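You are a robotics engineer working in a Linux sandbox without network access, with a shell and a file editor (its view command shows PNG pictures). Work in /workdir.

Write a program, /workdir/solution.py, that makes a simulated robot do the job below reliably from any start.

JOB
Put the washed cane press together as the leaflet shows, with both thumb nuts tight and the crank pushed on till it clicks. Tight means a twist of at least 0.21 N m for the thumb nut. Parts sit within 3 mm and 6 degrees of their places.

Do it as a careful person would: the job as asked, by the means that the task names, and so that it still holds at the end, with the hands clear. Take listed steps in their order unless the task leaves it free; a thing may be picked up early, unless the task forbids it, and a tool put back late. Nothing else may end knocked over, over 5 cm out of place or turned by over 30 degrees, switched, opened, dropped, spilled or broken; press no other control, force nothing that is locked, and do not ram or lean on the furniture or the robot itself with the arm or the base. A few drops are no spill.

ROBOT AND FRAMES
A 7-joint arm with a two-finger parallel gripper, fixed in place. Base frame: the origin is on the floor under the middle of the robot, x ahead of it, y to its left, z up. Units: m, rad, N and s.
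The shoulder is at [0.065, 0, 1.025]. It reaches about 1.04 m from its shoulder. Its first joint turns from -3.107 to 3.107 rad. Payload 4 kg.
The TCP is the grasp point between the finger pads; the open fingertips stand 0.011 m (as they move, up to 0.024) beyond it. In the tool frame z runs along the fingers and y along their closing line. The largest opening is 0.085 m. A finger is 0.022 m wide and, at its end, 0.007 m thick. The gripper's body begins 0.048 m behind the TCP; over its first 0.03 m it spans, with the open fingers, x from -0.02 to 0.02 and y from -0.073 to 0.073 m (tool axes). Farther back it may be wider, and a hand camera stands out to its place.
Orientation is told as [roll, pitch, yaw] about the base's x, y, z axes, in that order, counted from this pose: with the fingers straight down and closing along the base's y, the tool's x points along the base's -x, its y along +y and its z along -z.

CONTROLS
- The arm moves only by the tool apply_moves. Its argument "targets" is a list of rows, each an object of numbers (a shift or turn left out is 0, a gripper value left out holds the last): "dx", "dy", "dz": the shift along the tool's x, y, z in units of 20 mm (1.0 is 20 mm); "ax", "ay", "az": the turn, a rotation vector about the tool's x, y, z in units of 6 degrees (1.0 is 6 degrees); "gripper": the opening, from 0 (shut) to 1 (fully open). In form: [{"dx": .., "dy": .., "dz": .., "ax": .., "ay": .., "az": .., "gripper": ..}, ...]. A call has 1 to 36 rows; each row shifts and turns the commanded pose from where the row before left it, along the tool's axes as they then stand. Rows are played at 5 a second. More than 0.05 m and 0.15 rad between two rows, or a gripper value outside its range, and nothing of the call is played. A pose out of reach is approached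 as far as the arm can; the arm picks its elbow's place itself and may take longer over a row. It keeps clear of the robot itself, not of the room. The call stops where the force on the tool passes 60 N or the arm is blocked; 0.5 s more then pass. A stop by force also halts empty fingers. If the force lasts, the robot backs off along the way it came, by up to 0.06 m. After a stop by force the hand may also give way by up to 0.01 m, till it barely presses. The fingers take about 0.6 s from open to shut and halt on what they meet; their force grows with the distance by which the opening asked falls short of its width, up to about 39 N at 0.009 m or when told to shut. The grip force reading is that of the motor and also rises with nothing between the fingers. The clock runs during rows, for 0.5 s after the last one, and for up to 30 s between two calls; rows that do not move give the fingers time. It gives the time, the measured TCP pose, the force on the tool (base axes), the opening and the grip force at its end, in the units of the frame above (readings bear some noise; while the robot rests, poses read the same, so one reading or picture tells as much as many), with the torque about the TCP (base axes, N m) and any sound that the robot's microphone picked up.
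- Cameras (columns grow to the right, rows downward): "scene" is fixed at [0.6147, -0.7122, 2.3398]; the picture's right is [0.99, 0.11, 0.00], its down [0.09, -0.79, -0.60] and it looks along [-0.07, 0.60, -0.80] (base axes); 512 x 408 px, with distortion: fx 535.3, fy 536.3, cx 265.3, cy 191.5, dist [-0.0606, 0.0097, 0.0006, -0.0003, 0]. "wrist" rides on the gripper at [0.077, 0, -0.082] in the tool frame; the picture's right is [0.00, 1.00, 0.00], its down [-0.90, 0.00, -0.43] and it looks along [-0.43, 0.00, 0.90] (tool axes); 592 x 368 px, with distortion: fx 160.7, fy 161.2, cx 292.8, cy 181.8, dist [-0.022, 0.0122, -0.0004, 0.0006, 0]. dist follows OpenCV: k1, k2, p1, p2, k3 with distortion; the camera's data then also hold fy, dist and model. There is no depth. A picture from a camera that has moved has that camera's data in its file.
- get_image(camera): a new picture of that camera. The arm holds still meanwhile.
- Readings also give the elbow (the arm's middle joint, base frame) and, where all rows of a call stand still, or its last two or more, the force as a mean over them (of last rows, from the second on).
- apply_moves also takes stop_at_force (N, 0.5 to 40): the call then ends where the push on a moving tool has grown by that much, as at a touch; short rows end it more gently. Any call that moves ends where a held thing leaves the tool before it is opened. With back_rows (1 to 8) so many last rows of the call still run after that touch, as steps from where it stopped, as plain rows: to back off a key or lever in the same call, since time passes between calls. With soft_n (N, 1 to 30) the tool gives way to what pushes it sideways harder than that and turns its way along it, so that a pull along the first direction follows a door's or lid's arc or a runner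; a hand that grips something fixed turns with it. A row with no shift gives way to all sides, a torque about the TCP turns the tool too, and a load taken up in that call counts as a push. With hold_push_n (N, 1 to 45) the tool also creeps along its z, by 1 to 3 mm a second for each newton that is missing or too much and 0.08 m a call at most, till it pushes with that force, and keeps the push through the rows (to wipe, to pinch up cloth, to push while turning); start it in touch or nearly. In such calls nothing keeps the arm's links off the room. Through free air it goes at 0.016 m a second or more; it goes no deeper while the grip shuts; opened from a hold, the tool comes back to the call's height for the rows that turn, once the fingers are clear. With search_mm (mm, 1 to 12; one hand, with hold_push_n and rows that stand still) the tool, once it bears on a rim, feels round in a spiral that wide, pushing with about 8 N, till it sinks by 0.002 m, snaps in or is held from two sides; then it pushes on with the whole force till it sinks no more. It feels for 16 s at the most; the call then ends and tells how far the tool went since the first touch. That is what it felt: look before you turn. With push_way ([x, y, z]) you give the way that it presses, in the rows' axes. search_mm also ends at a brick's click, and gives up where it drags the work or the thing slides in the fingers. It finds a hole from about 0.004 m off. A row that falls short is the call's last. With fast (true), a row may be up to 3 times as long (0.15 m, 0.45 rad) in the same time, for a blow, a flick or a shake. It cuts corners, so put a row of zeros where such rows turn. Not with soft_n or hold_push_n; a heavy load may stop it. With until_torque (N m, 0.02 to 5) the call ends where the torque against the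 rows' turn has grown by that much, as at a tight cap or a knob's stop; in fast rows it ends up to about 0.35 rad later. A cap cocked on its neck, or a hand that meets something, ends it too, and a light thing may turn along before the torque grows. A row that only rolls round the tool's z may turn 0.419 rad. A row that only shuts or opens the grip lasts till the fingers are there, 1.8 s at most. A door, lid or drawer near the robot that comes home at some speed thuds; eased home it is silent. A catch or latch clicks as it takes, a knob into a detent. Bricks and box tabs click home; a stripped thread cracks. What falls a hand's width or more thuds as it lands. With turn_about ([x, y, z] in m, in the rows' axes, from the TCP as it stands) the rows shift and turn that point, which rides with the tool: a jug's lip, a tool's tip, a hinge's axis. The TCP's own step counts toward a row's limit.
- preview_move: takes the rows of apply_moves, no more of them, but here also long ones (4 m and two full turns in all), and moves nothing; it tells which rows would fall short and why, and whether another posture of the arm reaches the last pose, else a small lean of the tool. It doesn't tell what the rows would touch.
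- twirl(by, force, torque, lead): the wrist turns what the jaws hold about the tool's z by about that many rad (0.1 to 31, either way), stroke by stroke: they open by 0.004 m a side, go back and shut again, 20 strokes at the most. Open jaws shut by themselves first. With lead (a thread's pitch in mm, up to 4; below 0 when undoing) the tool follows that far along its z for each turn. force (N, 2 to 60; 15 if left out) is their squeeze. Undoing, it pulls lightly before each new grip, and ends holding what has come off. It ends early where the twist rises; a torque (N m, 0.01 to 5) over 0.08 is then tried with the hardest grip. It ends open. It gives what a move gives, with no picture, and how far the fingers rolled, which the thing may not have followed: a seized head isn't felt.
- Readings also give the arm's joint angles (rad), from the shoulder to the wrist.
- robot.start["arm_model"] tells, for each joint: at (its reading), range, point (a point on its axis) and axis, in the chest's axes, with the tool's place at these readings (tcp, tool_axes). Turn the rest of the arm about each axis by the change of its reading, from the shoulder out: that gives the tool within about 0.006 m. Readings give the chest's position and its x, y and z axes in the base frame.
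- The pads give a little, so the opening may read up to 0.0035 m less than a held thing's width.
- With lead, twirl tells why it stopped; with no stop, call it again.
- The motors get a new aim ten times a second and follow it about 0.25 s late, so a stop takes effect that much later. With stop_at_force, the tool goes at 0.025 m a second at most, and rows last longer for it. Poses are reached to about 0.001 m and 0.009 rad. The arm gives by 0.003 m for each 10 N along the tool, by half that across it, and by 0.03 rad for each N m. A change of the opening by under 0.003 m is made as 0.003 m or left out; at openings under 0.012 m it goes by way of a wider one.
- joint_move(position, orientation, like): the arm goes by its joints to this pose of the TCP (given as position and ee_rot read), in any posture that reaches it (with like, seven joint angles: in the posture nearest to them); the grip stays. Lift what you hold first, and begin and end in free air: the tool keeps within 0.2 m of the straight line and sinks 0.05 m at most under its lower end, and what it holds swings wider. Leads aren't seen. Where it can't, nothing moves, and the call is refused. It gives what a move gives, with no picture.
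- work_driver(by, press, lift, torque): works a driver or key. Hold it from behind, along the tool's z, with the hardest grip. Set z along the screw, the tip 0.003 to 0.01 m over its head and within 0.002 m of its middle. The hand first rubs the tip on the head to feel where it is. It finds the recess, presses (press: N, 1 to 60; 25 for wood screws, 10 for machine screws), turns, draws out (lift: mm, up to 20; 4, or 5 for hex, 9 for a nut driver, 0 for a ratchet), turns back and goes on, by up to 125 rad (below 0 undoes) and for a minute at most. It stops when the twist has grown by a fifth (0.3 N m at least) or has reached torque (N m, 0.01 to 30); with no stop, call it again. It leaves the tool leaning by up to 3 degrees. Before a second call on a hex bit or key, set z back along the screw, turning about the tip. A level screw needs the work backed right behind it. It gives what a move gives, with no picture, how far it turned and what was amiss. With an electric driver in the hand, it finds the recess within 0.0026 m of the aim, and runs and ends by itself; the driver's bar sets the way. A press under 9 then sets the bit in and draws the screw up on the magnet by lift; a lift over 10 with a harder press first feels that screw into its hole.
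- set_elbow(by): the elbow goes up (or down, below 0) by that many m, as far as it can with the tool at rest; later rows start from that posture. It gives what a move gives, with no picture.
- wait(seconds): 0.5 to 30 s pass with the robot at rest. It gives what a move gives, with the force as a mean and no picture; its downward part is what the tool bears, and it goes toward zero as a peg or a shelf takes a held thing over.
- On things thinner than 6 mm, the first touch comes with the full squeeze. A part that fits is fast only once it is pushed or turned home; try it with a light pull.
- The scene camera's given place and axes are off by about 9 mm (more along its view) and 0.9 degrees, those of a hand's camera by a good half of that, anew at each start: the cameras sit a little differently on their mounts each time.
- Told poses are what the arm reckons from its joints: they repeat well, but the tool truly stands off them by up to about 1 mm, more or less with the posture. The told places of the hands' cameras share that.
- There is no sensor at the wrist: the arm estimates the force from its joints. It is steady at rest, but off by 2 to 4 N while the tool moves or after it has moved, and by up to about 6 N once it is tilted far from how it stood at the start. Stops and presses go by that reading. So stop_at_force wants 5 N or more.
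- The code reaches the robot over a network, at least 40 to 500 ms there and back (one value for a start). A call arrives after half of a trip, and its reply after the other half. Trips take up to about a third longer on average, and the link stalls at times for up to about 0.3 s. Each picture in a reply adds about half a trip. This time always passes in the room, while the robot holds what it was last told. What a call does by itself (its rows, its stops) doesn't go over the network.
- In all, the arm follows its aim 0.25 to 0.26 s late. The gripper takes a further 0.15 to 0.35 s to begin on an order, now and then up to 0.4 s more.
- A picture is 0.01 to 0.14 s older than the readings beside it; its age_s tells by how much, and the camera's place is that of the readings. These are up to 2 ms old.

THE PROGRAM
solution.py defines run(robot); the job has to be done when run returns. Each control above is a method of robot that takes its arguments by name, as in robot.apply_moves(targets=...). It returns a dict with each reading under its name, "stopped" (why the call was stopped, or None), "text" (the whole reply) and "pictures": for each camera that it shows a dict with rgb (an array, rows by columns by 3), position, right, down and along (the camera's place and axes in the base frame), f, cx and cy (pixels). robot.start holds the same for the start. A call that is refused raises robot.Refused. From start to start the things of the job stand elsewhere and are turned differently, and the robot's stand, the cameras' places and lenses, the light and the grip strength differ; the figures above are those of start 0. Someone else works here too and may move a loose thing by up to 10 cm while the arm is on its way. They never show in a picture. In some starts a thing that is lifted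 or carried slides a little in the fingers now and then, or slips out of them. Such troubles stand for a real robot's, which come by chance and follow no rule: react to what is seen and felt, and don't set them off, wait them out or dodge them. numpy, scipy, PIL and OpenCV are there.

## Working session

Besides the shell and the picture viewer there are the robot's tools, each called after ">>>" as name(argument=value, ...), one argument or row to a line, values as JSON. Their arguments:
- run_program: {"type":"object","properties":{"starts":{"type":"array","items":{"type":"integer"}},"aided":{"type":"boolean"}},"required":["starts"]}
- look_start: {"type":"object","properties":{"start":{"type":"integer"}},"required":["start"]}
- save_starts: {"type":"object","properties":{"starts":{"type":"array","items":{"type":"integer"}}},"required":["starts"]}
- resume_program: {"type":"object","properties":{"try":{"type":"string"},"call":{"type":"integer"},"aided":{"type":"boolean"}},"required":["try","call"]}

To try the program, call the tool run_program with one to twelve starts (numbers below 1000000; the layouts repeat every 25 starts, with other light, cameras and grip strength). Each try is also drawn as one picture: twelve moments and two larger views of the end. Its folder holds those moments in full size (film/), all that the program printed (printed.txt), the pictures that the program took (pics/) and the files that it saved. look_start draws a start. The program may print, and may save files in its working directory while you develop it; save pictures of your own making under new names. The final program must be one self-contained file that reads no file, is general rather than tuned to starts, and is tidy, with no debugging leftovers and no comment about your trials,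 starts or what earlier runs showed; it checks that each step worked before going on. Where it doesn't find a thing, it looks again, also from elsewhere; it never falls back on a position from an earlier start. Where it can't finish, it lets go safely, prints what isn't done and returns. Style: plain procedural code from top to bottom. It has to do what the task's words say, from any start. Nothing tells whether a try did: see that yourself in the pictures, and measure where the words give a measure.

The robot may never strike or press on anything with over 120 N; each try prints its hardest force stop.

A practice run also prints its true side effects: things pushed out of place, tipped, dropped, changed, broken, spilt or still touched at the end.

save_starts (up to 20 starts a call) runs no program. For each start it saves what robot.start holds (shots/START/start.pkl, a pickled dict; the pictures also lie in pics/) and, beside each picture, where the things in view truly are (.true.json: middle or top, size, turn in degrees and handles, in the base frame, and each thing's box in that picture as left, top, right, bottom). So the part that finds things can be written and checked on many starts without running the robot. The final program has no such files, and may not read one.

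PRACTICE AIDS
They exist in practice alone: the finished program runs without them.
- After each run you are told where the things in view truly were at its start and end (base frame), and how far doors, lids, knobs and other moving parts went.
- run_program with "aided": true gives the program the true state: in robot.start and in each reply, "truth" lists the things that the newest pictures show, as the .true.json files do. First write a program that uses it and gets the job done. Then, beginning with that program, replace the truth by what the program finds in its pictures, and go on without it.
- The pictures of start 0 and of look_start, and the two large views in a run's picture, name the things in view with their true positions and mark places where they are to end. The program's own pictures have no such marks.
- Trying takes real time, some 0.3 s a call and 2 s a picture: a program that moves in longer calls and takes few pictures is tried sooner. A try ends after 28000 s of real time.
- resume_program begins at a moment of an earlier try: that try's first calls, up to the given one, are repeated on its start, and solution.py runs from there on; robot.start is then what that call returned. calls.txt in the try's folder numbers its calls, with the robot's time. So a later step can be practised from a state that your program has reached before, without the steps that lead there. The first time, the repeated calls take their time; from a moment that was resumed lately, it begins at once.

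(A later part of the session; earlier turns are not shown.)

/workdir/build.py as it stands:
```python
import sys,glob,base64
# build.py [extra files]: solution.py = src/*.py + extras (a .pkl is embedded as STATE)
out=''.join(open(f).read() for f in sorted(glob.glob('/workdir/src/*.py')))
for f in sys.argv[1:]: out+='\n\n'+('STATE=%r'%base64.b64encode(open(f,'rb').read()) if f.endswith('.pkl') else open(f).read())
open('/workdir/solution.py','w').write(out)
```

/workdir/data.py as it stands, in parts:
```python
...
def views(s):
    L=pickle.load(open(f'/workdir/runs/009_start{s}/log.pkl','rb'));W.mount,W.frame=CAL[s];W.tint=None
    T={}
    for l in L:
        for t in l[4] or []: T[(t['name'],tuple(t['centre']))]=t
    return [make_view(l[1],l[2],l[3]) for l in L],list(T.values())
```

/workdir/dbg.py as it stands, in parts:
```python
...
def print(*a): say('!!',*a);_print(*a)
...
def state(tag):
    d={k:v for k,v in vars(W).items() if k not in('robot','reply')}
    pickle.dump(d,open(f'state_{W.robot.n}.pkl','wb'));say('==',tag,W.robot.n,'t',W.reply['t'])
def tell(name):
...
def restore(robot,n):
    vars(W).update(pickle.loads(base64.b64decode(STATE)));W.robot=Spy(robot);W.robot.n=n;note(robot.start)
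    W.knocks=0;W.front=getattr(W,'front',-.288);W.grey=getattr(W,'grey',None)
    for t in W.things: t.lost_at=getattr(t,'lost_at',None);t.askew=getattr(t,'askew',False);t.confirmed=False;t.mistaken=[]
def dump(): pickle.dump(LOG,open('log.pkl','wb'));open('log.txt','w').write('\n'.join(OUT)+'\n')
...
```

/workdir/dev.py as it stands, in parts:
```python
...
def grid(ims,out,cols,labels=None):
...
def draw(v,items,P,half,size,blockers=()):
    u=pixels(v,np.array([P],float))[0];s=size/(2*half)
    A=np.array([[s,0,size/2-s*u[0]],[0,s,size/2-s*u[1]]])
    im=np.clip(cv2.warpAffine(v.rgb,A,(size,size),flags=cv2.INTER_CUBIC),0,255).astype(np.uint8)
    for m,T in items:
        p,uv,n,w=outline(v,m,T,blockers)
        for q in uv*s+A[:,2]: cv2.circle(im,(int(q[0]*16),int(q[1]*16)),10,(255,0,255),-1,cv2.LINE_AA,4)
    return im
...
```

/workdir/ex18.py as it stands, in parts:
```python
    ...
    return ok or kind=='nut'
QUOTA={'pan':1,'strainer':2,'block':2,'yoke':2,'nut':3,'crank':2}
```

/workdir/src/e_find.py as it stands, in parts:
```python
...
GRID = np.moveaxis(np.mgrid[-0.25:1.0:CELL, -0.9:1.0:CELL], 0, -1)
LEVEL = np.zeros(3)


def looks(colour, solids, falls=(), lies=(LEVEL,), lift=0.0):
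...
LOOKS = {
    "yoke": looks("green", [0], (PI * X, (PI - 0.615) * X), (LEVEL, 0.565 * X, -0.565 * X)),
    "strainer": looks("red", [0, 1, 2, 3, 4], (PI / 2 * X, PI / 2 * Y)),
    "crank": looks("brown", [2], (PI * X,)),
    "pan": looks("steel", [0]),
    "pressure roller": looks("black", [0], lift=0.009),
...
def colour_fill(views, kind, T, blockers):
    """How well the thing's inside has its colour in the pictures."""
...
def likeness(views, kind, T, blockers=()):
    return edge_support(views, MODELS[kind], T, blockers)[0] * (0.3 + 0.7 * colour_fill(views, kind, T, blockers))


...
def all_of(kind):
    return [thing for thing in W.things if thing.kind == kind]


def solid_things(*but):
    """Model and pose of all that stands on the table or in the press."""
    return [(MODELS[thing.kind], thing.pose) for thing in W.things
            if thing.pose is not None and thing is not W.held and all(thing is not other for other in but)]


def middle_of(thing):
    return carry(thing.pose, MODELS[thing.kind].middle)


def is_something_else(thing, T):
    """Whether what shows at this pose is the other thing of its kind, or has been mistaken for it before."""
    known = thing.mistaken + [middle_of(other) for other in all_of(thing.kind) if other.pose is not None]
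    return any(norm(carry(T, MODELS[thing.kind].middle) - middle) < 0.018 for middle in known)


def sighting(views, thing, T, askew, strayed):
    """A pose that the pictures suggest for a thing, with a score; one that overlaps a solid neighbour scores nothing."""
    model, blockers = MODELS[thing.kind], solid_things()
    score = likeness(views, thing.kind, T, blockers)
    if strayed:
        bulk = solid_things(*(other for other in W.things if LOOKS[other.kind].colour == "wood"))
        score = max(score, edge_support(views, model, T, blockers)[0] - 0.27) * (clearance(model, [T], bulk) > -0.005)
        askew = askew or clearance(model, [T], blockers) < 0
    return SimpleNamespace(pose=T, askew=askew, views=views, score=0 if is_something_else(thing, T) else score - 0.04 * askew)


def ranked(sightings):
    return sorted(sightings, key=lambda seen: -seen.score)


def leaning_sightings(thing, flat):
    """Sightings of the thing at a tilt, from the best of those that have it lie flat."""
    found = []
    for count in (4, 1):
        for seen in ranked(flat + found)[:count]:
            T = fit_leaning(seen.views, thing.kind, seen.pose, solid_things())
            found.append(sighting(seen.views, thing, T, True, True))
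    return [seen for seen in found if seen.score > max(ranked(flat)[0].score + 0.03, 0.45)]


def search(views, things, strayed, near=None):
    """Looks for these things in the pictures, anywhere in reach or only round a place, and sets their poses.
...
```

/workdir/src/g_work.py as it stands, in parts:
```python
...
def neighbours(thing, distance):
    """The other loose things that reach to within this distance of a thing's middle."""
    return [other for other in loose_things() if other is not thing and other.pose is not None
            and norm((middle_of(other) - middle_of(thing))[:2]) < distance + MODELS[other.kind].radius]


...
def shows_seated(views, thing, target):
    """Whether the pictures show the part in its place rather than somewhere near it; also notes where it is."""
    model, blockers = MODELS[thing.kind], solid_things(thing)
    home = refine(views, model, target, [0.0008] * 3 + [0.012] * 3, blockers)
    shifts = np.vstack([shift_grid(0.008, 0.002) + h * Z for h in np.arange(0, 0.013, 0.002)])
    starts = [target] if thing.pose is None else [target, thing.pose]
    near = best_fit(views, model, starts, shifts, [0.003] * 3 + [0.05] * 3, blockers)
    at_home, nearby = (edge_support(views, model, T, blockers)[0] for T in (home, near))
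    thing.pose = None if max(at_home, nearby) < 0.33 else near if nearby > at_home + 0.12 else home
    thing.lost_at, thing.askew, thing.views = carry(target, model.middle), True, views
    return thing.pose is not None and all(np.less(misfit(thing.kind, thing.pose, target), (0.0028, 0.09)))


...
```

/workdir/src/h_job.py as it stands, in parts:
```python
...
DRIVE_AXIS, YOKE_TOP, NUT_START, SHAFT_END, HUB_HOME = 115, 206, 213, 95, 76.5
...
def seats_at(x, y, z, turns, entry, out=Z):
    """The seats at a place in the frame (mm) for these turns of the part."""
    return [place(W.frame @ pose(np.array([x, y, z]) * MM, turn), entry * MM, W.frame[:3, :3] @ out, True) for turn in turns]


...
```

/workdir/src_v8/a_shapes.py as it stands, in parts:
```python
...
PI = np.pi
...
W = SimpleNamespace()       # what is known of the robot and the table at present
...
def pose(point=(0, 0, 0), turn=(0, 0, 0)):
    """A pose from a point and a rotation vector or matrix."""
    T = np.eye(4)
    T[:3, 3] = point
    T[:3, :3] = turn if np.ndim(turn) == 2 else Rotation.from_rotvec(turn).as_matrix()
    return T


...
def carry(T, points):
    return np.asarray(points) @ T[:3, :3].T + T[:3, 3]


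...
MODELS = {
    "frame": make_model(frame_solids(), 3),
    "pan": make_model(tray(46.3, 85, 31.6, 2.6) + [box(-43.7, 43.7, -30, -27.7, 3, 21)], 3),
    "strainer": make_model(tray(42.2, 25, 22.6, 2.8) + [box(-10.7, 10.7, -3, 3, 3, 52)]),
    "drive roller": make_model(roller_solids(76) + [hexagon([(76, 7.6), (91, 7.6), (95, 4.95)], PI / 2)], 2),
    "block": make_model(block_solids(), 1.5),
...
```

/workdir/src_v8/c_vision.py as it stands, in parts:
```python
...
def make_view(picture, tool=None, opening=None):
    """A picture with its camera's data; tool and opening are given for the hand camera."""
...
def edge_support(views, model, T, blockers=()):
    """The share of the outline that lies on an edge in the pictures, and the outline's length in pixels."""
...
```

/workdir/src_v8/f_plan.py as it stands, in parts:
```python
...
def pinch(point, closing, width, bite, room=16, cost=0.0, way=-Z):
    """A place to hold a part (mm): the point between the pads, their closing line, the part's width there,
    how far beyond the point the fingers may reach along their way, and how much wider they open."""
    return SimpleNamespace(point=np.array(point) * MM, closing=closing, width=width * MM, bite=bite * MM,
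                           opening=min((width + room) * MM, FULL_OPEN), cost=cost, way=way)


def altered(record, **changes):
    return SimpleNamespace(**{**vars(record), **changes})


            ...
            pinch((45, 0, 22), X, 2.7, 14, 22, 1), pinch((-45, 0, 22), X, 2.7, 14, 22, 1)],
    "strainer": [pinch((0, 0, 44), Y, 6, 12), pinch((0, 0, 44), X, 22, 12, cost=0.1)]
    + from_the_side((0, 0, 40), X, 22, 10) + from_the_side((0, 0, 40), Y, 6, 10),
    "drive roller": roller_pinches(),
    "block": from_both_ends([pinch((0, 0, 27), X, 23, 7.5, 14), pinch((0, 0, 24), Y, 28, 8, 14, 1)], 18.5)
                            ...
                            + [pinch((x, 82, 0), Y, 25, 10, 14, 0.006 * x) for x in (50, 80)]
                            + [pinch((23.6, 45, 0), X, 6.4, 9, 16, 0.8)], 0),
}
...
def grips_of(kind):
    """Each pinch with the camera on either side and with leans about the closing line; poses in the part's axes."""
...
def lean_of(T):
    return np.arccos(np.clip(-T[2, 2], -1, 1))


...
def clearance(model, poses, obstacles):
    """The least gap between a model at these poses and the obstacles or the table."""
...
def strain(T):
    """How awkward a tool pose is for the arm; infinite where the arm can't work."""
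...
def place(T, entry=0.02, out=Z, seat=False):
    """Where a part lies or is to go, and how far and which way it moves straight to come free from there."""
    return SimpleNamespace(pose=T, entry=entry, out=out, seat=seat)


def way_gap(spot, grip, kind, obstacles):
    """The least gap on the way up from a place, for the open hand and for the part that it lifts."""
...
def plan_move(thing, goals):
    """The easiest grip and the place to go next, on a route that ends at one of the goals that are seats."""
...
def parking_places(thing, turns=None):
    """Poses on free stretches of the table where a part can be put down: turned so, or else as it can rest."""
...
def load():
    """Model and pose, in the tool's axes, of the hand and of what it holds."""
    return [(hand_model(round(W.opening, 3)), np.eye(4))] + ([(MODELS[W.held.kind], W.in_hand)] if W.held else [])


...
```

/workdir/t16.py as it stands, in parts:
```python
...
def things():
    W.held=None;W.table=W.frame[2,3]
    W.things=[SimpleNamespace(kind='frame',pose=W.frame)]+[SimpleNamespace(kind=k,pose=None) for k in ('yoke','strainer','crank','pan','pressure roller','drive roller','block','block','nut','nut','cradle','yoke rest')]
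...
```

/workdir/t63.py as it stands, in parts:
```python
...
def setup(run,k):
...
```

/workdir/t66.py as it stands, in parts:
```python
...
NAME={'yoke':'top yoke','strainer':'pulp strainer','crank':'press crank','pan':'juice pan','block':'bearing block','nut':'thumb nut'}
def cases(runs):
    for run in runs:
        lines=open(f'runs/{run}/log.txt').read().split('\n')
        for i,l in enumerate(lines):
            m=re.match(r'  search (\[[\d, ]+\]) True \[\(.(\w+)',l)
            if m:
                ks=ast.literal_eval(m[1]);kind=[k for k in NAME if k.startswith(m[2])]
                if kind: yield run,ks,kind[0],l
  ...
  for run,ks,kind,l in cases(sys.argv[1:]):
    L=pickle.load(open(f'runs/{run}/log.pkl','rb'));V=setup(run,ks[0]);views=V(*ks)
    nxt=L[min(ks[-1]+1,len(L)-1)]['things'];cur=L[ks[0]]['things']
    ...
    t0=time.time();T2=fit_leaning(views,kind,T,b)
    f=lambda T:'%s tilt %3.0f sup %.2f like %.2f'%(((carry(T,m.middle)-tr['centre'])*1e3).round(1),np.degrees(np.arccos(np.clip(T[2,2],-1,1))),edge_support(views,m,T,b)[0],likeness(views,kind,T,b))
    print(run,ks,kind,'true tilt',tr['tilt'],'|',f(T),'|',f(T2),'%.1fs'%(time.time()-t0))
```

```bash
cd /workdir && python - <<'E'
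p='src/e_find.py';s=open(p).read()
s=s.replace('''    return SimpleNamespace(pose=T, askew=askew, views=views, score=0 if is_something_else(thing, T) else score - 0.04 * askew)
''','''    score = 0 if is_something_else(thing, T) else score - 0.04 * askew
    return SimpleNamespace(pose=T, askew=askew, views=views, score=score)
''')
open(p,'w').write(s)
p='dbg.py';s=open(p).read()
s=s.replace("""    pickle.dump(d,open(f'state_""","""    d['things']=[altered(t,views=[]) for t in W.things];d['held']=None
    pickle.dump(d,open(f'state_""")
s=s.replace("t.confirmed=False;t.mistaken=[]","t.confirmed=False;t.mistaken=[];t.views=[]")
open(p,'w').write(s)
p='t63.py';s=open(p).read()
s=s.replace("t.mistaken=[]","t.mistaken=[];t.views=[]")
open(p,'w').write(s)
E
cat > t68.py <<'E'
from t63 import *
import re,collections
R=collections.defaultdict(list)
for run in sys.argv[1:]:
  for d in sorted(glob.glob(f'runs/{run}_start*')):
    L=None;kind=None
    for l in open(d+'/log.txt'):
        m=re.match(r'== ([a-z ]+?) \d+ t',l)
        if m and m[1] not in('drop','end'): kind=m[1]
        m=re.match(r'  seated\[(\d+)\] True ([\d.]+)',l)
        if m:
            L=L or pickle.load(open(d+'/log.pkl','rb'));k=int(m[1]);e=L[k]
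            W.mount=e['mount'];W.grey=e['grey'];v=make_view(e['pic'],e['tool'],e['opening'])
            T=[P for n,P in e['fits'] if n==kind][-1]
            b=[(MODELS[n],P) for n,P in e['things'] if P is not None and not(n==kind and norm(carry(P,MODELS[n].middle)-carry(T,MODELS[n].middle))<.02)]
            R[kind].append((float(m[2]),round(float(colour_fill([v],kind,T,b)),2),d[5:],k))
for k,v in R.items():
    print(k,len(v),'support',[(a,c,d,j) for a,c,d,j in sorted(v)[:3]],'\n    colour',sorted((c,a) for a,c,d,j in v)[:5])
E
python t68.py 040 042 044 046
```

```text
Traceback (most recent call last):
  File "/workdir/t68.py", line 7, in <module>
    for l in open(d+'/log.txt'):
             ~~~~^^^^^^^^^^^^^^
FileNotFoundError: [Errno 2] No such file or directory: 'runs/042_start166/log.txt'
```

```bash
cd /workdir && sed -i "s#glob.glob(f'runs/{run}_start\*')):#glob.glob(f'runs/{run}_start*/log.txt')):\n    d=d[:-8]#" t68.py && python t68.py 039 040 043 044 046
```

```text
pan 35 support [(0.5, 0.98, '039_start140', 17), (0.57, 0.98, '043_start174', 17), (0.58, 0.98, '039_start151', 17)] 
    colour [(0.95, 0.61), (0.96, 0.59), (0.96, 0.62), (0.96, 0.63), (0.96, 0.67)]
strainer 36 support [(0.49, 0.76, '040_start164', 36), (0.54, 0.98, '039_start140', 24), (0.55, 0.72, '043_start174', 23)] 
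    colour [(0.66, 0.59), (0.72, 0.55), (0.76, 0.49), (0.86, 0.63), (0.87, 0.62)]
drive roller 34 support [(0.57, 0.95, '043_start174', 31), (0.57, 0.96, '040_start164', 43), (0.58, 0.96, '039_start146', 31)] 
    colour [(0.93, 0.61), (0.94, 0.68), (0.94, 0.69), (0.94, 0.69), (0.94, 0.73)]
block 65 support [(0.33, 0.0, '046_start17', 67), (0.33, 0.0, '046_start17', 74), (0.42, 0.17, '039_start153', 38)] 
    colour [(0.0, 0.33), (0.0, 0.33), (0.0, 0.52), (0.0, 0.65), (0.01, 0.63)]
pressure roller 31 support [(0.38, 0.92, '040_start164', 64), (0.4, 0.95, '044_start181', 56), (0.4, 0.96, '039_start140', 76)] 
    colour [(0.87, 0.43), (0.91, 0.62), (0.92, 0.38), (0.93, 0.53), (0.93, 0.61)]
yoke 31 support [(0.6, 0.84, '040_start164', 73), (0.6, 0.89, '039_start153', 64), (0.61, 0.9, '039_start151', 59)] 
    colour [(0.81, 0.74), (0.82, 0.7), (0.83, 0.68), (0.84, 0.6), (0.85, 0.66)]
nut 59 support [(0.54, 0.98, '040_start163', 68), (0.55, 0.98, '044_start181', 77), (0.55, 0.98, '044_start184', 77)] 
    colour [(0.7, 0.64), (0.81, 0.65), (0.85, 0.65), (0.9, 0.67), (0.91, 0.61)]
```

```bash
cd /workdir && sed -i 's/max(at_home, nearby) < 0.33/max(at_home, nearby) < 0.36/' src/g_work.py && cat > t69.py <<'E'
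from t66 import *
for run,ks,kind,l in cases(sys.argv[1:]):
    L=pickle.load(open(f'runs/{run}/log.pkl','rb'));V=setup(run,ks[0]);views=V(*ks)
    nxt=L[min(ks[-1]+1,len(L)-1)]['things'];cur=L[ks[0]]['things']
    if len(nxt)!=len(W.things) or len(cur)!=len(W.things): continue
    idx=[i for i,(a,b) in enumerate(zip(cur,nxt)) if a[0]==kind and (a[1] is None or b[1] is None or not np.allclose(a[1],b[1]))]
    if not idx: continue
    t=W.things[idx[0]];m=MODELS[kind]
    ts=[x for k in ks for x in L[k]['truth'] if x['name']==NAME[kind]]
    t0=time.time();search(views,[t],True,views[0].tool[:3,3])
    if t.pose is None: print(run,ks,kind,'None');continue
    T=t.pose;b=solid_things(t)
    tr=min(ts,key=lambda x:norm(x['centre']-carry(T,m.middle))) if ts else dict(centre=np.zeros(3),tilt=-1)
    print(run,ks,kind,'true tilt',tr['tilt'],'|',t.askew,'%s tilt %3.0f sup %.2f like %.2f'%(((carry(T,m.middle)-tr['centre'])*1e3).round(1),np.degrees(np.arccos(np.clip(T[2,2],-1,1))),edge_support(views,m,T,b)[0],likeness(views,kind,T,b)),'%.1fs'%(time.time()-t0))
E
python t69.py 046_start4 046_start17 046_start24 046_start5 2>&1 | cut -c1-200
```

```text
046_start4 [13, 14] pan true tilt 0 | True [ 1.  -0.7  1.2] tilt   4 sup 0.59 like 0.59 11.0s
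046_start4 [23, 24] pan true tilt 16 | True [ -7.3   6.6 -20.9] tilt   0 sup 0.42 like 0.42 21.1s
046_start4 [26, 27] nut None
046_start4 [81, 82] strainer true tilt 33 | True [ 0.2  2.4 -2.2] tilt  37 sup 0.64 like 0.64 19.9s
046_start4 [83, 84] strainer true tilt 33 | True [ 0.2  2.5 -2.8] tilt  38 sup 0.62 like 0.61 21.9s
046_start4 [86, 87] strainer true tilt 33 | True [ 0.   2.5 -3.6] tilt  39 sup 0.64 like 0.63 21.0s
046_start17 [13, 14] pan true tilt 0 | False [0.1 0.5 0.2] tilt   0 sup 0.71 like 0.70 3.3s
046_start17 [18, 19] pan true tilt 15 | True [ 0.8 -0.  -1.2] tilt  15 sup 0.71 like 0.71 12.1s
046_start17 [21, 22] yoke true tilt 15 | True [ 0.1  1.2 -1.1] tilt  14 sup 0.63 like 0.59 30.8s
046_start17 [33, 34] strainer true tilt 35 | True [-0.9  0.3  1.6] tilt  36 sup 0.65 like 0.64 23.2s
046_start17 [46, 47] strainer true tilt 0 | False [ 0.7 -0.2  0.6] tilt   0 sup 0.70 like 0.66 6.4s
046_start17 [82, 83] block true tilt 90 | False [0.4 0.6 1. ] tilt  90 sup 0.75 like 0.75 4.8s
046_start17 [84, 85] block true tilt 90 | False [0.3 0.  1. ] tilt  90 sup 0.76 like 0.76 4.8s
046_start17 [89, 90] block true tilt 90 | False [1.1 0.4 0.6] tilt  90 sup 0.72 like 0.69 4.9s
046_start17 [108, 109] block true tilt 90 | False [0.6 0.4 1. ] tilt  90 sup 0.77 like 0.76 4.9s
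046_start17 [117, 118] yoke true tilt -1 | True [623.2 132.  765.7] tilt  28 sup 0.76 like 0.75 14.1s
046_start17 [122, 123] block None
046_start17 [138, 139] block None
046_start17 [175, 176] yoke true tilt 3 | True [ 0.3 -0.2  0.9] tilt   4 sup 0.78 like 0.70 12.0s
046_start17 [178, 179] nut true tilt 0 | False [ 0.7 -0.1  0.9] tilt   0 sup 0.83 like 0.82 1.3s
046_start17 [186, 187] yoke true tilt 29 | True [1.2 0.5 0. ] tilt  29 sup 0.75 like 0.75 14.0s
046_start17 [201, 202] nut true tilt -1 | False [523.2  54.8 749.8] tilt 180 sup 0.86 like 0.47 7.4s
046_start17 [206, 207] nut true tilt 180 | False [-0.1  0.1  0.7] tilt 180 sup 0.91 like 0.43 6.6s
046_start17 [211, 212] nut true tilt -1 | False [547.5 125.4 749.7] tilt 180 sup 0.87 like 0.43 6.5s
046_start17 [234, 235] nut true tilt 0 | False [ 0.  -0.   0.9] tilt   0 sup 0.87 like 0.85 1.1s
046_start17 [239, 240] nut true tilt 180 | False [-0.   0.3  0.7] tilt 180 sup 0.90 like 0.51 5.4s
046_start17 [244, 245] nut true tilt 180 | False [0.6 0.3 0.7] tilt 180 sup 0.88 like 0.47 5.8s
046_start17 [271, 272] crank true tilt 90 | True [-0.  -0.   2.9] tilt   6 sup 0.77 like 0.77 3.9s
046_start17 [285, 286] crank true tilt 92 | True [ 0.7 -0.9 -3.2] tilt   0 sup 0.76 like 0.76 4.0s
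046_start24 [14, 15] pan true tilt 0 | False [-0.2 -0.1 -0.3] tilt   0 sup 0.68 like 0.68 3.7s
046_start24 [26, 27] strainer true tilt 0 | False [-0.6 -0.3  0.2] tilt   0 sup 0.73 like 0.71 5.3s
046_start24 [47, 48] block true tilt 151 | True [ 4.7  1.3 -0.3] tilt   0 sup 0.49 like 0.44 17.4s
046_start24 [50, 51] nut true tilt 0 | False [-0.4  0.1  0.3] tilt   0 sup 0.72 like 0.48 7.1s
046_start5 [14, 15] pan true tilt 0 | True [1.6 0.  2.4] tilt   2 sup 0.68 like 0.67 11.9s
046_start5 [17, 18] strainer true tilt 0 | False [ 0.1 -0.8  0.3] tilt   0 sup 0.75 like 0.71 5.3s
046_start5 [29, 30] strainer true tilt 0 | False [-0.2 -0.5  0.3] tilt   0 sup 0.67 like 0.64 19.0s
046_start5 [37, 38] strainer true tilt 0 | True [  9.5 -13.5  48.5] tilt  70 sup 0.86 like 0.85 23.5s
046_start5 [55, 56] strainer true tilt 0 | False [0.  0.3 0.3] tilt   0 sup 0.66 like 0.64 13.5s
046_start5 [74, 75] block true tilt 90 | False [ 0.3 -0.2  0.7] tilt  90 sup 0.73 like 0.60 9.0s
046_start5 [79, 80] block true tilt 90 | False [-0.6 -0.5  0.6] tilt  90 sup 0.72 like 0.72 3.1s
046_start5 [106, 107] block true tilt 90 | False [-0.1 -0.5  0.6] tilt  90 sup 0.81 like 0.79 3.1s
```

```bash
cd /workdir && python - <<'E'
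p='src/e_find.py';s=open(p).read()
s=s.replace('''        bulk = solid_things(*(other for other in W.things if LOOKS[other.kind].colour == "wood"))
''','''        bulk = solid_things(*(other for other in W.things if other.kind in EASILY_MOVED and not other.fixed))
''')
s=s.replace('''LEVEL = np.zeros(3)
''','''LEVEL = np.zeros(3)
EASILY_MOVED = ("nut", "block", "cradle", "yoke rest")
''')
s=s.replace("one that overlaps a solid neighbour scores nothing","one that overlaps a bulky neighbour scores nothing")
open(p,'w').write(s)
p='ex18.py';s=open(p).read()
s=s.replace("QUOTA={'pan':1,'strainer':2,'block':2,'yoke':2,'nut':3,'crank':2}","QUOTA={'pan':2,'strainer':2,'block':1,'yoke':1,'nut':1,'crank':2}")
open(p,'w').write(s)
E
python t69.py 046_start4 046_start24 2>&1 | cut -c1-200; python build.py dbg.py ex18.py && python -c "import ast;ast.parse(open('solution.py').read());print('ok')"
```

```text
046_start4 [13, 14] pan true tilt 0 | True [ 1.  -0.7  1.2] tilt   4 sup 0.59 like 0.59 12.7s
046_start4 [23, 24] pan true tilt 16 | True [-1.7  2.  -5.5] tilt  14 sup 0.59 like 0.59 11.2s
046_start4 [26, 27] nut None
046_start4 [81, 82] strainer true tilt 33 | True [ 0.2  2.4 -2.2] tilt  37 sup 0.64 like 0.64 17.4s
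046_start4 [83, 84] strainer true tilt 33 | True [ 0.2  2.5 -2.8] tilt  38 sup 0.62 like 0.61 19.3s
046_start4 [86, 87] strainer true tilt 33 | True [ 0.   2.5 -3.6] tilt  39 sup 0.64 like 0.63 20.1s
046_start24 [14, 15] pan true tilt 0 | False [-0.2 -0.1 -0.3] tilt   0 sup 0.68 like 0.68 2.7s
046_start24 [26, 27] strainer true tilt 0 | False [-0.6 -0.3  0.2] tilt   0 sup 0.73 like 0.71 4.7s
046_start24 [47, 48] block true tilt 151 | True [-0.4 -0.4  0.2] tilt  25 sup 0.61 like 0.57 16.8s
046_start24 [50, 51] nut true tilt 0 | False [-0.4  0.1  0.3] tilt   0 sup 0.72 like 0.48 5.4s
ok
```

```bash
cd /workdir && cat > t70.py <<'E'
from t63 import *
V=setup('046_start17',285);views=V(285,286)
t=all_of('crank')[0];search(views,[t],True,views[0].tool[:3,3]);b=solid_things(t)
print([(x.kind,x.pose is not None) for x in W.things])
ims=[draw(v,[(MODELS['crank'],t.pose)]+[(MODELS['cradle'],all_of('cradle')[0].pose)],middle_of(t),70,450) for v in views];grid(ims,'v/g1.png',2)
for g in grips_of('crank'):
    if abs(lean_of(t.pose@g.pose))<.06: print((g.point*1e3).round(),g.bite,round(strain(t.pose@g.pose),2),round(way_gap(place(t.pose),g,'crank',b)*1e3,1))
P=parking_places(t);print(len(P),plan_move(t,[place(p.pose,seat=True) for p in P]) is not None)
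E
python t70.py
```

```text
[('frame', True), ('leaflet', True), ('yoke', True), ('strainer', True), ('crank', True), ('pan', True), ('pressure roller', True), ('drive roller', True), ('block', True), ('block', True), ('nut', True), ('nut', True), ('cradle', True), ('yoke rest', True)]
[7. 0. 0.] 0.0105 0.04 -4.1
[7. 0. 0.] 0.0105 0.02 -4.1
[5. 0. 0.] 0.0105 0.04 -4.1
[5. 0. 0.] 0.0105 0.02 -4.1
[3. 0. 0.] 0.0105 0.04 -4.1
[3. 0. 0.] 0.0105 0.02 -4.1
[1. 0. 0.] 0.0105 0.04 -4.1
[1. 0. 0.] 0.0105 0.02 -4.1
[50. 82.  0.] 0.01 0.04 -3.6
[50. 82.  0.] 0.01 0.02 -3.6
[80. 82.  0.] 0.01 0.04 -1.1
[80. 82.  0.] 0.01 0.02 -1.1
[24. 45.  0.] 0.009000000000000001 0.01 -4.5
[24. 45.  0.] 0.009000000000000001 0.12 -4.5
72 False
```

View /workdir/v/g1.png

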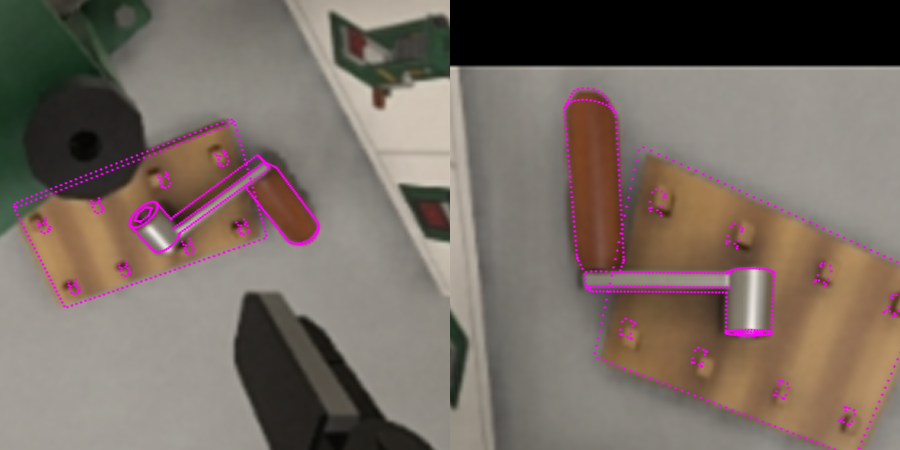

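```bash
cd /workdir && python - <<'E'
p='src/e_find.py';s=open(p).read()
old=s[s.index('def sighting('):s.index('def ranked(')]
s=s.replace(old,'''def sighting(views, thing, T, askew, strayed):
    """A pose that the pictures suggest for a thing, with a score that sinks where it overlaps its neighbours."""
    model, blockers = MODELS[thing.kind], solid_things()
    score = likeness(views, thing.kind, T, blockers)
    if strayed:
        bulk = solid_things(*(other for other in W.things if other.kind in EASILY_MOVED and not other.fixed))
        score = max(score, edge_support(views, model, T, blockers)[0] - 0.27) * (clearance(model, [T], bulk) > -0.005)
        overlap = np.clip(-clearance(model, [T], blockers), 0, 0.006)
        askew, score = askew or overlap > 0, score - 10 * overlap
    score = 0 if is_something_else(thing, T) else score - 0.04 * askew
    return SimpleNamespace(pose=T, askew=askew, views=views, score=score)


''')
s=s.replace("score + 0.03, 0.45)","score + 0.03, 0.43)")
open(p,'w').write(s)
p='src/f_plan.py';s=open(p).read()
s=s.replace('''                            + [pinch((23.6, 45, 0), X, 6.4, 9, 16, 0.8)], 0),''','''                            + [pinch((23.6, 45, 0), X, 6.4, 9, 16, 0.8), pinch((80, 82, 0), Y, 25, 5, 10, 1.5)], 0),''')
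s=s.replace('''pinch((0, 0, 44), X, 22, 12, cost=0.1)]
''','''pinch((0, 0, 44), X, 22, 12, cost=0.1)]
    + [pinch((30 * side, 0, 10), Y, 50, 9, 14, 1.5, way) for side in (1, -1) for way in (Z, -Z, -side * X)]
''')
open(p,'w').write(s)
E
python t70.py; python t69.py 046_start4 046_start24 2>&1 | cut -c1-200
```

```text
[('frame', True), ('leaflet', True), ('yoke', True), ('strainer', True), ('crank', True), ('pan', True), ('pressure roller', True), ('drive roller', True), ('block', True), ('block', True), ('nut', True), ('nut', True), ('cradle', True), ('yoke rest', True)]
[24. 45.  0.] 0.009000000000000001 0.02 0.3
[24. 45.  0.] 0.009000000000000001 0.09 0.3
72 False
046_start4 [13, 14] pan true tilt 0 | True [ 1.  -0.7  1.2] tilt   4 sup 0.59 like 0.59 10.8s
046_start4 [23, 24] pan true tilt 16 | True [-1.6  1.9 -5.3] tilt  15 sup 0.59 like 0.59 24.9s
046_start4 [26, 27] nut None
046_start4 [81, 82] strainer true tilt 33 | True [ 0.2  2.4 -2.2] tilt  37 sup 0.64 like 0.64 17.8s
046_start4 [83, 84] strainer true tilt 33 | True [ 0.2  2.5 -2.8] tilt  38 sup 0.62 like 0.61 18.9s
046_start4 [86, 87] strainer true tilt 33 | True [ 0.   2.5 -3.2] tilt  39 sup 0.64 like 0.63 17.7s
046_start24 [14, 15] pan true tilt 0 | False [-0.2 -0.1 -0.3] tilt   0 sup 0.68 like 0.68 2.5s
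046_start24 [26, 27] strainer true tilt 0 | False [-0.6 -0.3  0.2] tilt   0 sup 0.73 like 0.71 4.0s
046_start24 [47, 48] block true tilt 151 | True [-0.4 -0.2  0.4] tilt  24 sup 0.62 like 0.57 18.4s
046_start24 [50, 51] nut true tilt 0 | False [-0.4  0.1  0.3] tilt   0 sup 0.72 like 0.48 7.7s
```

```bash
cd /workdir && cat > t70.py <<'E'
from t63 import *
V=setup('046_start17',285);views=V(285,286)
t=all_of('crank')[0];search(views,[t],True,views[0].tool[:3,3]);b=solid_things(t)
print(t.askew,(carry(inv(W.frame),carry(t.pose,[[.014,0,0],[.06,.082,0]]))*1e3).round(1))
for g in grips_of('crank'):
    if abs(lean_of(t.pose@g.pose))<.13 and g.pose[1,1]+g.pose[0,1]>0: print((g.point*1e3).round(),round(g.bite,4),round(strain(t.pose@g.pose),2),round(way_gap(place(t.pose),g,'crank',b)*1e3,1))
S=seats_at(HUB_HOME, 0, DRIVE_AXIS, [(-.4 + k * PI / 3) * X for k in range(6)], SHAFT_END - HUB_HOME + 3, X)
for P in (S,S+parking_places(t)):
    r=plan_move(t,P);print(r and (r[0].point,r[0].bite,r[1].seat))
E
python t70.py
```

```text
True [[204.7 -12.9  20.6]
 [250.   69.3  14.7]]
[7. 0. 0.] 0.0105 0.05 -5.1
[7. 0. 0.] 0.0105 0.05 0.1
[5. 0. 0.] 0.0105 0.05 -7.1
[5. 0. 0.] 0.0105 0.05 0.2
[3. 0. 0.] 0.0105 0.05 -9.0
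[3. 0. 0.] 0.0105 0.05 -1.2
[1. 0. 0.] 0.0105 0.05 -10.1
[1. 0. 0.] 0.0105 0.05 -0.6
[50. 82.  0.] 0.01 0.05 -2.7
[50. 82.  0.] 0.01 0.05 -3.0
[80. 82.  0.] 0.01 0.05 -1.4
[80. 82.  0.] 0.01 0.05 -1.7
[24. 45.  0.] 0.009 0.01 -0.8
[24. 45.  0.] 0.009 0.02 0.3
[80. 82.  0.] 0.005 0.05 2.0
[80. 82.  0.] 0.005 0.05 1.4
None
(array([0.08 , 0.082, 0.   ]), 0.005, False)
```

```bash
cd /workdir && python build.py && python t45.py && python build.py dbg.py ex18.py && python -c "import ast;ast.parse(open('solution.py').read());print('ok')"
```

```text
unused globals ['run']
attrs never read []
long lines []
1790 lines
ok
```

>>> run_program(
  starts=[4,17,9,12],
  aided=true,
)

```text
start 4: the program ran to its end; ended at 2634 s after 1174 calls; force stops 0; side effects: none; picture: runs/047_start4/film.png
truly, at the start (base frame, m): juice pan middle [0.37, 0.22, 0.756], turned -15.0 degrees; pulp strainer middle [0.579, -0.002, 0.766], turned -83.0 degrees; drive roller middle [0.555, -0.368, 0.773], turned 27.0 degrees; bearing block middle [0.682, -0.134, 0.758], turned 146.0 degrees; bearing block middle [0.417, -0.005, 0.758], turned 165.0 degrees; pressure roller middle [0.643, -0.404, 0.773], turned -22.0 degrees; top yoke middle [0.393, -0.115, 0.767], turned 11.0 degrees; thumb nut middle [0.506, 0.254, 0.749], turned -86.0 degrees; thumb nut middle [0.371, 0.073, 0.749], turned 61.0 degrees; press crank middle [0.355, -0.552, 0.753], turned -6.0 degrees; yoke rest middle [0.56, 0.145, 0.752], turned -90.0 degrees
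truly, at the end (base frame, m): juice pan middle [0.521, -0.2, 0.768], turned -90.0 degrees; pulp strainer middle [0.465, -0.199, 0.782], turned 90.0 degrees; drive roller middle [0.55, -0.213, 0.855], turned -180.0 degrees; bearing block middle [0.55, -0.255, 0.881], turned -90.0 degrees; bearing block middle [0.55, -0.144, 0.881], turned 90.0 degrees; pressure roller middle [0.55, -0.2, 0.908], turned 0.0 degrees; top yoke middle [0.55, -0.2, 0.945], turned -90.0 degrees; thumb nut middle [0.578, -0.255, 0.962], turned 51.0 degrees; thumb nut middle [0.522, -0.145, 0.962], turned -157.0 degrees; press crank middle [0.549, -0.325, 0.814], turned 180.0 degrees; roller cradle middle [0.601, -0.379, 0.749], turned -120.0 degrees; leaflet middle [0.845, -0.384, 0.873], turned -90.0 degrees
Setback: dropped on purpose
Setback: dropped on purpose
Setback: there is no grip on the pan as it lies
Setback: dropped on purpose
Setback: dropped on purpose
Setback: dropped on purpose
Setback: dropped on purpose
Setback: dropped on purpose
Setback: dropped on purpose
Setback: there is no free way across
Setback: dropped on purpose
Setback: dropped on purpose
Setback: dropped on purpose
The press is put together.

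start 17: the program ran to its end; ended at 2758 s after 1337 calls; force stops 0; side effects: none; picture: runs/047_start17/film.png
truly, at the start (base frame, m): juice pan middle [0.385, 0.16, 0.756], turned -83.0 degrees; pulp strainer middle [0.369, 0.036, 0.766], turned -141.0 degrees; drive roller middle [0.482, -0.298, 0.773], turned 40.0 degrees; bearing block middle [0.365, -0.316, 0.758], turned -60.0 degrees; bearing block middle [0.344, -0.099, 0.758], turned 107.0 degrees; pressure roller middle [0.575, -0.314, 0.773], turned -9.0 degrees; top yoke middle [0.623, 0.133, 0.766], turned -102.0 degrees; thumb nut middle [0.544, 0.003, 0.749], turned -171.0 degrees; thumb nut middle [0.5, 0.317, 0.749], turned -100.0 degrees; press crank middle [0.505, -0.504, 0.753], turned 23.0 degrees
truly, at the end (base frame, m): juice pan middle [0.52, -0.101, 0.768], turned -90.0 degrees; pulp strainer middle [0.465, -0.102, 0.782], turned -90.0 degrees; drive roller middle [0.55, -0.113, 0.855], turned -180.0 degrees; bearing block middle [0.55, -0.155, 0.881], turned -90.0 degrees; pressure roller middle [0.549, -0.1, 0.908], turned 0.0 degrees; top yoke middle [0.55, -0.1, 0.945], turned 90.0 degrees; thumb nut middle [0.522, -0.045, 0.962], turned -68.0 degrees; thumb nut middle [0.578, -0.155, 0.962], turned 68.0 degrees; press crank middle [0.549, -0.225, 0.814], turned 180.0 degrees; roller cradle middle [0.525, -0.298, 0.749], turned -109.0 degrees; leaflet middle [0.774, -0.314, 0.873], turned -93.0 degrees
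Setback: dropped on purpose
Setback: dropped on purpose
Setback: the fingers met something over the pan
Setback: the fingers met something over the pan
Setback: the fingers met something over the pan
Setback: the fingers met something over the pan
Setback: the fingers met something over the pan
Setback: there is no grip on the pan as it lies
Setback: there is no grip on the pan as it lies
Setback: dropped on purpose
Setback: dropped on purpose
Setback: dropped on purpose
Setback: dropped on purpose
Setback: dropped on purpose
Setback: dropped on purpose
Setback: dropped on purpose
Setback: dropped on purpose
Setback: dropped on purpose
The press is put together.

start 9: the program ran to its end; ended at 951 s after 387 calls; force stops 0; side effects: mill sieve on the floor; picture: runs/047_start9/film.png
truly, at the start (base frame, m): juice pan middle [0.329, 0.416, 0.756], turned 116.0 degrees; pulp strainer middle [0.637, 0.454, 0.766], turned -43.0 degrees; drive roller middle [0.608, 0.224, 0.773], turned 109.0 degrees; bearing block middle [0.207, 0.465, 0.758], turned -160.0 degrees; bearing block middle [0.42, 0.109, 0.758], turned 115.0 degrees; pressure roller middle [0.656, 0.306, 0.773], turned 60.0 degrees; top yoke middle [0.119, 0.711, 0.767], turned 130.0 degrees; thumb nut middle [0.32, 0.17, 0.749], turned 73.0 degrees; thumb nut middle [0.516, 0.556, 0.749], turned -157.0 degrees; press crank middle [0.724, 0.053, 0.753], turned 50.0 degrees
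truly, at the end (base frame, m): juice pan middle [0.476, 0.332, 0.768], turned -45.0 degrees; pulp strainer middle [0.33, -0.198, 0.026], turned -67.0 degrees; drive roller middle [0.608, 0.224, 0.773], turned 98.0 degrees; bearing block middle [0.203, 0.463, 0.758], turned -163.0 degrees; bearing block middle [0.42, 0.109, 0.758], turned 115.0 degrees; pressure roller middle [0.656, 0.306, 0.773], turned 60.0 degrees; top yoke middle [0.119, 0.711, 0.767], turned 130.0 degrees; thumb nut middle [0.32, 0.17, 0.749], turned 73.0 degrees; thumb nut middle [0.516, 0.556, 0.749], turned -157.0 degrees; press crank middle [0.724, 0.053, 0.753], turned 50.0 degrees; yoke rest middle [0.264, 0.636, 0.752], turned -37.0 degrees
Setback: dropped on purpose
Setback: dropped on purpose
Setback: dropped on purpose
Setback: the strainer isn't to be seen
Setback: the strainer isn't to be seen
Setback: the strainer isn't to be seen
Not done: strainer, drive roller, block, block, pressure roller, yoke, nut, nut, crank

start 12: the program ran to its end; ended at 1265 s after 608 calls; force stops 0; side effects: none; picture: runs/047_start12/film.png
truly, at the start (base frame, m): juice pan middle [0.277, 0.473, 0.756], turned 135.0 degrees; pulp strainer middle [0.402, 0.556, 0.766], turned 148.0 degrees; drive roller middle [0.595, 0.242, 0.773], turned 106.0 degrees; bearing block middle [0.193, 0.544, 0.758], turned -88.0 degrees; bearing block middle [0.331, 0.197, 0.758], turned -159.0 degrees; pressure roller middle [0.647, 0.322, 0.773], turned 58.0 degrees; top yoke middle [0.33, 0.71, 0.77], turned -115.0 degrees; thumb nut middle [0.135, 0.411, 0.749], turned -144.0 degrees; thumb nut middle [0.223, 0.342, 0.749], turned 0.0 degrees; press crank middle [0.529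, 0.119, 0.753], turned 61.0 degrees
truly, at the end (base frame, m): juice pan middle [0.438, 0.369, 0.768], turned -45.0 degrees; pulp strainer middle [0.399, 0.329, 0.782], turned -45.0 degrees; drive roller middle [0.47, 0.379, 0.855], turned -135.0 degrees; bearing block middle [0.193, 0.544, 0.758], turned -88.0 degrees; bearing block middle [0.179, -0.09, 0.057], turned -15.0 degrees; pressure roller middle [0.647, 0.321, 0.773], turned -134.0 degrees; top yoke middle [0.353, 0.695, 0.766], turned -119.0 degrees; thumb nut middle [0.135, 0.411, 0.749], turned -144.0 degrees; thumb nut middle [0.223, 0.342, 0.749], turned 0.0 degrees; press crank middle [0.529, 0.118, 0.753], turned 61.0 degrees
Setback: dropped on purpose
Setback: dropped on purpose
Setback: dropped on purpose
Setback: dropped on purpose
Setback: dropped on purpose
Setback: the block left the fingers
Setback: the block isn't to be seen
Setback: the block isn't to be seen
Setback: the block isn't to be seen
Not done: block, block, pressure roller, yoke, nut, nut, crank
```

```bash
cd /workdir && python rep.py 047 | grep -v "^  bring" | cut -c1-200 | grep -v "^== drop\|dropped on purpose" > a.txt; awk '/## 047_start12/{f=1} /## 047_start17/{f=0} f' a.txt | head -60;  awk '/## 047_start9/{f=1} f' a.txt | head -40
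```

```text
## 047_start12
== pan 34 t 74.7
!! DROP pan row 17 at [-271.   21.   96.] -> [([-277.0, -1.0, 20.0], 4)]
!! lost at [-260.   45.   97.]
  found at [([-277.0, -1.0, 16.0], 0)]
  search [14 15 16] True [pan 0.58]
  close_in[17..18] True err[-0.5, -0.6, -4.1] tilt 4
  held[19] #89 0.56 WIDE [-0.7, -0.2, 0.0] [-0.1, 3.5, -0.0] open 2.7 err[-0.2, -2.0, -3.5] tilt 4
!! DROP pan row 7 at [-236.   68.   99.] -> [([-199.0, 23.0, 33.0], 13)]
!! lost at [-213.   81.  114.]
  found at [([-200.0, 24.0, 31.0], 11)]
  search [20 21 22] True [pan* 0.57]
== strainer 149 t 305.7
  moved[30] yoke err[-26.9, -5.4, 2.1] tilt 29
  found at [([-133.0, 70.0, 26.0], 0), ([-292.0, 140.0, 25.0], 28)]
  search [31 32 33] True [strain 0.6 yoke* 0.67]
  found at [([-133.0, 70.0, 26.0], 0)]
  search [34 35 36] True [strain* 0.6]
  close_in[30..36] False err[0.5, -0.4, -1.0] tilt 0
!! DROP strainer row 8 at [-162.   11.   93.] -> [([-149.0, 18.0, 27.0], 0)]
!! lost at [-171.  -11.   93.]
  found at [([-150.0, 18.0, 26.0], 0)]
  search [40 41 42] True [strain 0.63]
!! DROP strainer row 10 at [-177.  -58.   92.] -> [([-183.0, -62.0, 27.0], 0)]
!! lost at [-182.  -82.   92.]
  found at [([-184.0, -61.0, 26.0], 0)]
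  search [46 47 48] True [strain 0.6]
== block 327 t 664.8
!! DROP block row 8 at [198. -76.  84.] -> [([-298.0, -80.0, 19.0], 0), ([152.0, -120.0, 12.0], 90)]
!! lost at [192.  -1.  82.]
  found at [([152.0, -120.0, 11.0], 90)]
  search [66 67 68] True [block 0.68]
  found at [([152.0, -121.0, 11.0], 90)]
  search [69 70 71] True [block 0.62]
  plan block None
  plan block ([0.0, 0.0, 18.0], [0.0, 1.0, 0.0], 'lean 0/0', False, '[158.8, -121.1, 11.3][119.2, 15.9, -119.2]')
  plan block None
  plan block ([0.0, 0.0, 18.0], [0.0, 1.0, 0.0], 'lean 48/42', False, '[141.0, -125.9, -0.1][0.0, -0.1, 105.1]')
  #435 apply_moves {} stopped in row 11: the held thing left the tool; the commanded pose is [3.0, -2.5, 2.5] {'heard': 'thud'}
!! lost at [ 142. -127.   55.]
!! Setback: the block left the fingers
  #436 apply_moves {}  [2.3, -2.1, 2.5] {'heard': 'thud'}
  found at [None]
  search [81 82 83] True [block 0.3]
  found at [None]
  search [84 85 86 87 88 89 90] False [block 0.3]
  found at [None]
  search [91 92 93 94 95 96 97] False [block 0.3]
!! Setback: the block isn't to be seen
  found at [None]
  search [98 99 100] True [block 0.3]
  found at [None]
  search [101 102 103 104 105 106 107] False [block 0.3]
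  found at [None]
  search [108 109 110 111 112 113 114] False [block 0.3]
!! Setback: the block isn't to be seen
  found at [None]
  search [115 116 117] True [block 0.3]
  found at [None]
  search [118 119 120 121 122 123 124] False [block 0.3]
## 047_start9
== pan 33 t 79.7
!! DROP pan row 8 at [-235.  -22.   82.] -> [([-223.0, -31.0, 16.0], 0)]
!! lost at [-246.    3.   82.]
  found at [([-224.0, -32.0, 16.0], 1)]
  search [14 15 16] True [pan* 0.68]
  moved[17] yoke rest err[17.4, -26.7, -0.2] tilt 0
  found at [([-362.0, 36.0, 12.0], 0)]
  search [18 19 20] True [yoke r 0.77]
  close_in[17..20] False err[-0.7, -1.2, -0.6] tilt 0
!! DROP pan row 2 at [-240.  -10.   84.] -> [([-242.0, -14.0, 19.0], 2)]
!! lost at [-249.   14.   84.]
  found at [([-242.0, -15.0, 19.0], 2)]
  search [24 25 26] True [pan* 0.67]
  found at [([-192.0, -12.0, 16.0], 0)]
  search [29 30 31] True [pan 0.66]
  close_in[27..31] False err[-0.6, -1.1, -0.6] tilt 0
== strainer 192 t 438.5
  #212 apply_moves {}  [1.4, 0.1, 0.0] {'heard': 'thud, thud'}
  #213 wait {'seconds': 2}  [1.5, 0.1, 0.0] {'heard': 'thud'}
!! DROP strainer row 14 at [178. -44. 256.] -> [([274.0, -505.0, -714.0], 0)]
!! lost at [ 192. -129.  254.]
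  found at [None]
  search [42 43 44] True [strain 0.3]
  found at [None]
  search [45 46 47 48 49 50 51] False [strain 0.3]
  found at [None]
  search [52 53 54 55 56 57 58] False [strain 0.3]
!! Setback: the strainer isn't to be seen
  found at [None]
  search [59 60 61] True [strain 0.3]
  found at [None]
  search [62 63 64 65 66 67 68] False [strain 0.3]
  found at [None]
  search [69 70 71 72 73 74 75] False [strain 0.3]
!! Setback: the strainer isn't to be seen
  found at [None]
  search [76 77 78] True [strain 0.3]
  found at [None]
  search [79 80 81 82 83 84 85] False [strain 0.3]
```

```bash
cd /workdir && awk '/## 047_start17/{f=1} /== strainer/{f=0} f' a.txt | head -90
```

```text
## 047_start17
== pan 34 t 81.9
  #51 apply_moves {}  [0.5, 1.7, 0.7] {'heard': 'thud'}
!! DROP pan row 17 at [-189.   84.  233.] -> [([-147.0, 98.0, 22.0], 9)]
!! lost at [-140.   72.  249.]
  found at [([-148.0, 98.0, 22.0], 8)]
  search [14 15 16] True [pan* 0.69]
  moved[17] yoke err[24.8, -1.1, -0.5] tilt 29
  found at [([-258.0, 73.0, 25.0], 28)]
  search [18 19 20] True [yoke* 0.74]
  close_in[17..20] False err[-0.8, 0.6, -0.1] tilt 9
  #108 apply_moves {}  [0.1, 1.4, 1.2] {'heard': 'thud'}
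!! DROP pan row 16 at [-110.   60.  263.] -> []
!! lost at [-59.  29. 262.]
  found at [([-225.0, 16.0, 41.0], 35)]
  search [24 25 26] True [pan* 0.52]
  found at [([-225.0, 16.0, 42.0], 36)]
  search [27 28 29] True [pan* 0.53]
  moved[30] nut -
  found at [([-144.0, -29.0, 9.0], 180)]
  search [31 32 33] True [nut 0.46]
  close_in[30..33] False -
  #177 apply_moves {'stop_at_force': 10} stopped in row 4: the force on the tool changed by as much as was aske [0.6, 0.0, 1.9] {}
!! Setback: the fingers met something over the pan
  found at [([-223.0, 17.0, 41.0], 36), ([-256.0, 77.0, 25.0], 29), ([-144.0, -29.0, 9.0], 180), None]
  search [36 37 38] True [pan* 0.54 yoke* 0.56 nut 0.47 yoke r 0.3]
  found at [([-275.0, 19.0, 12.0], 0)]
  search [39 40 41 42 43 44 45] False [yoke r* 0.64]
  #228 apply_moves {'stop_at_force': 10} stopped in row 4: the force on the tool changed by as much as was aske [-0.1, 0.5, 2.2] {}
!! Setback: the fingers met something over the pan
  found at [([-224.0, 17.0, 42.0], 36), ([-256.0, 77.0, 27.0], 29), ([-145.0, -29.0, 9.0], 180), None]
  search [48 49 50] True [pan* 0.54 yoke* 0.55 nut 0.52 yoke r* 0.3]
  found at [([-275.0, 18.0, 12.0], 0)]
  search [51 52 53 54 55 56 57] False [yoke r* 0.66]
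  #276 apply_moves {'stop_at_force': 10} stopped in row 6: the force on the tool changed by as much as was aske [0.4, 0.2, 3.2] {}
!! Setback: the fingers met something over the pan
  found at [([-226.0, 16.0, 41.0], 36), ([-256.0, 77.0, 26.0], 29), ([-144.0, -29.0, 9.0], 180), None]
  search [60 61 62] True [pan* 0.52 yoke* 0.55 nut 0.49 yoke r* 0.3]
  found at [([-275.0, 18.0, 12.0], 0)]
  search [63 64 65 66 67 68 69] False [yoke r* 0.59]
  #327 apply_moves {'stop_at_force': 10} stopped in row 5: the force on the tool changed by as much as was aske [0.7, -0.8, 1.5] {}
!! Setback: the fingers met something over the pan
  found at [([-224.0, 15.0, 41.0], 35), ([-256.0, 77.0, 26.0], 29), ([-144.0, -29.0, 9.0], 180), None]
  search [72 73 74] True [pan* 0.51 yoke* 0.57 nut 0.5 yoke r* 0.3]
  found at [([-275.0, 18.0, 12.0], 0)]
  search [75 76 77 78 79 80 81] False [yoke r* 0.62]
  #375 apply_moves {'stop_at_force': 10} stopped in row 5: the force on the tool changed by as much as was aske [0.6, 0.5, 1.4] {}
!! Setback: the fingers met something over the pan
  found at [([-219.0, 14.0, 16.0], 0), ([-256.0, 77.0, 26.0], 28), ([-145.0, -29.0, 9.0], 180), None]
  search [84 85 86] True [pan 0.32 yoke* 0.38 nut 0.5 yoke r* 0.3]
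  found at [None]
  search [87 88 89 90 91 92 93] False [yoke r* 0.3]
  found at [None]
  search [94 95 96 97 98 99 100] False [yoke r* 0.3]
  plan pan None
  plan pan None
!! Setback: there is no grip on the pan as it lies
  found at [([-219.0, 14.0, 16.0], 0), ([-256.0, 77.0, 26.0], 27), ([-144.0, -29.0, 9.0], 180)]
  search [101 102 103] True [pan 0.33 yoke* 0.38 nut 0.47]
  plan pan None
  plan pan None
!! Setback: there is no grip on the pan as it lies
!! DROP yoke row 11 at [-324.  -95.   99.] -> []
!! lost at [-319. -140.   82.]
  found at [([-177.0, -54.0, 16.0], 0)]
  search [108 109 110] True [pan* 0.64]
  close_in[107..110] False -
  moved[111] strainer -
  moved[111] nut -
  found at [([-112.0, -215.0, 26.0], 0), ([-113.0, -82.0, 9.0], 180)]
  search [112 113 114] True [strain 0.71 nut 0.39]
  found at [([-111.0, -215.0, 26.0], 0)]
  search [115 116 117] True [strain 0.72]
  close_in[111..117] False -
```

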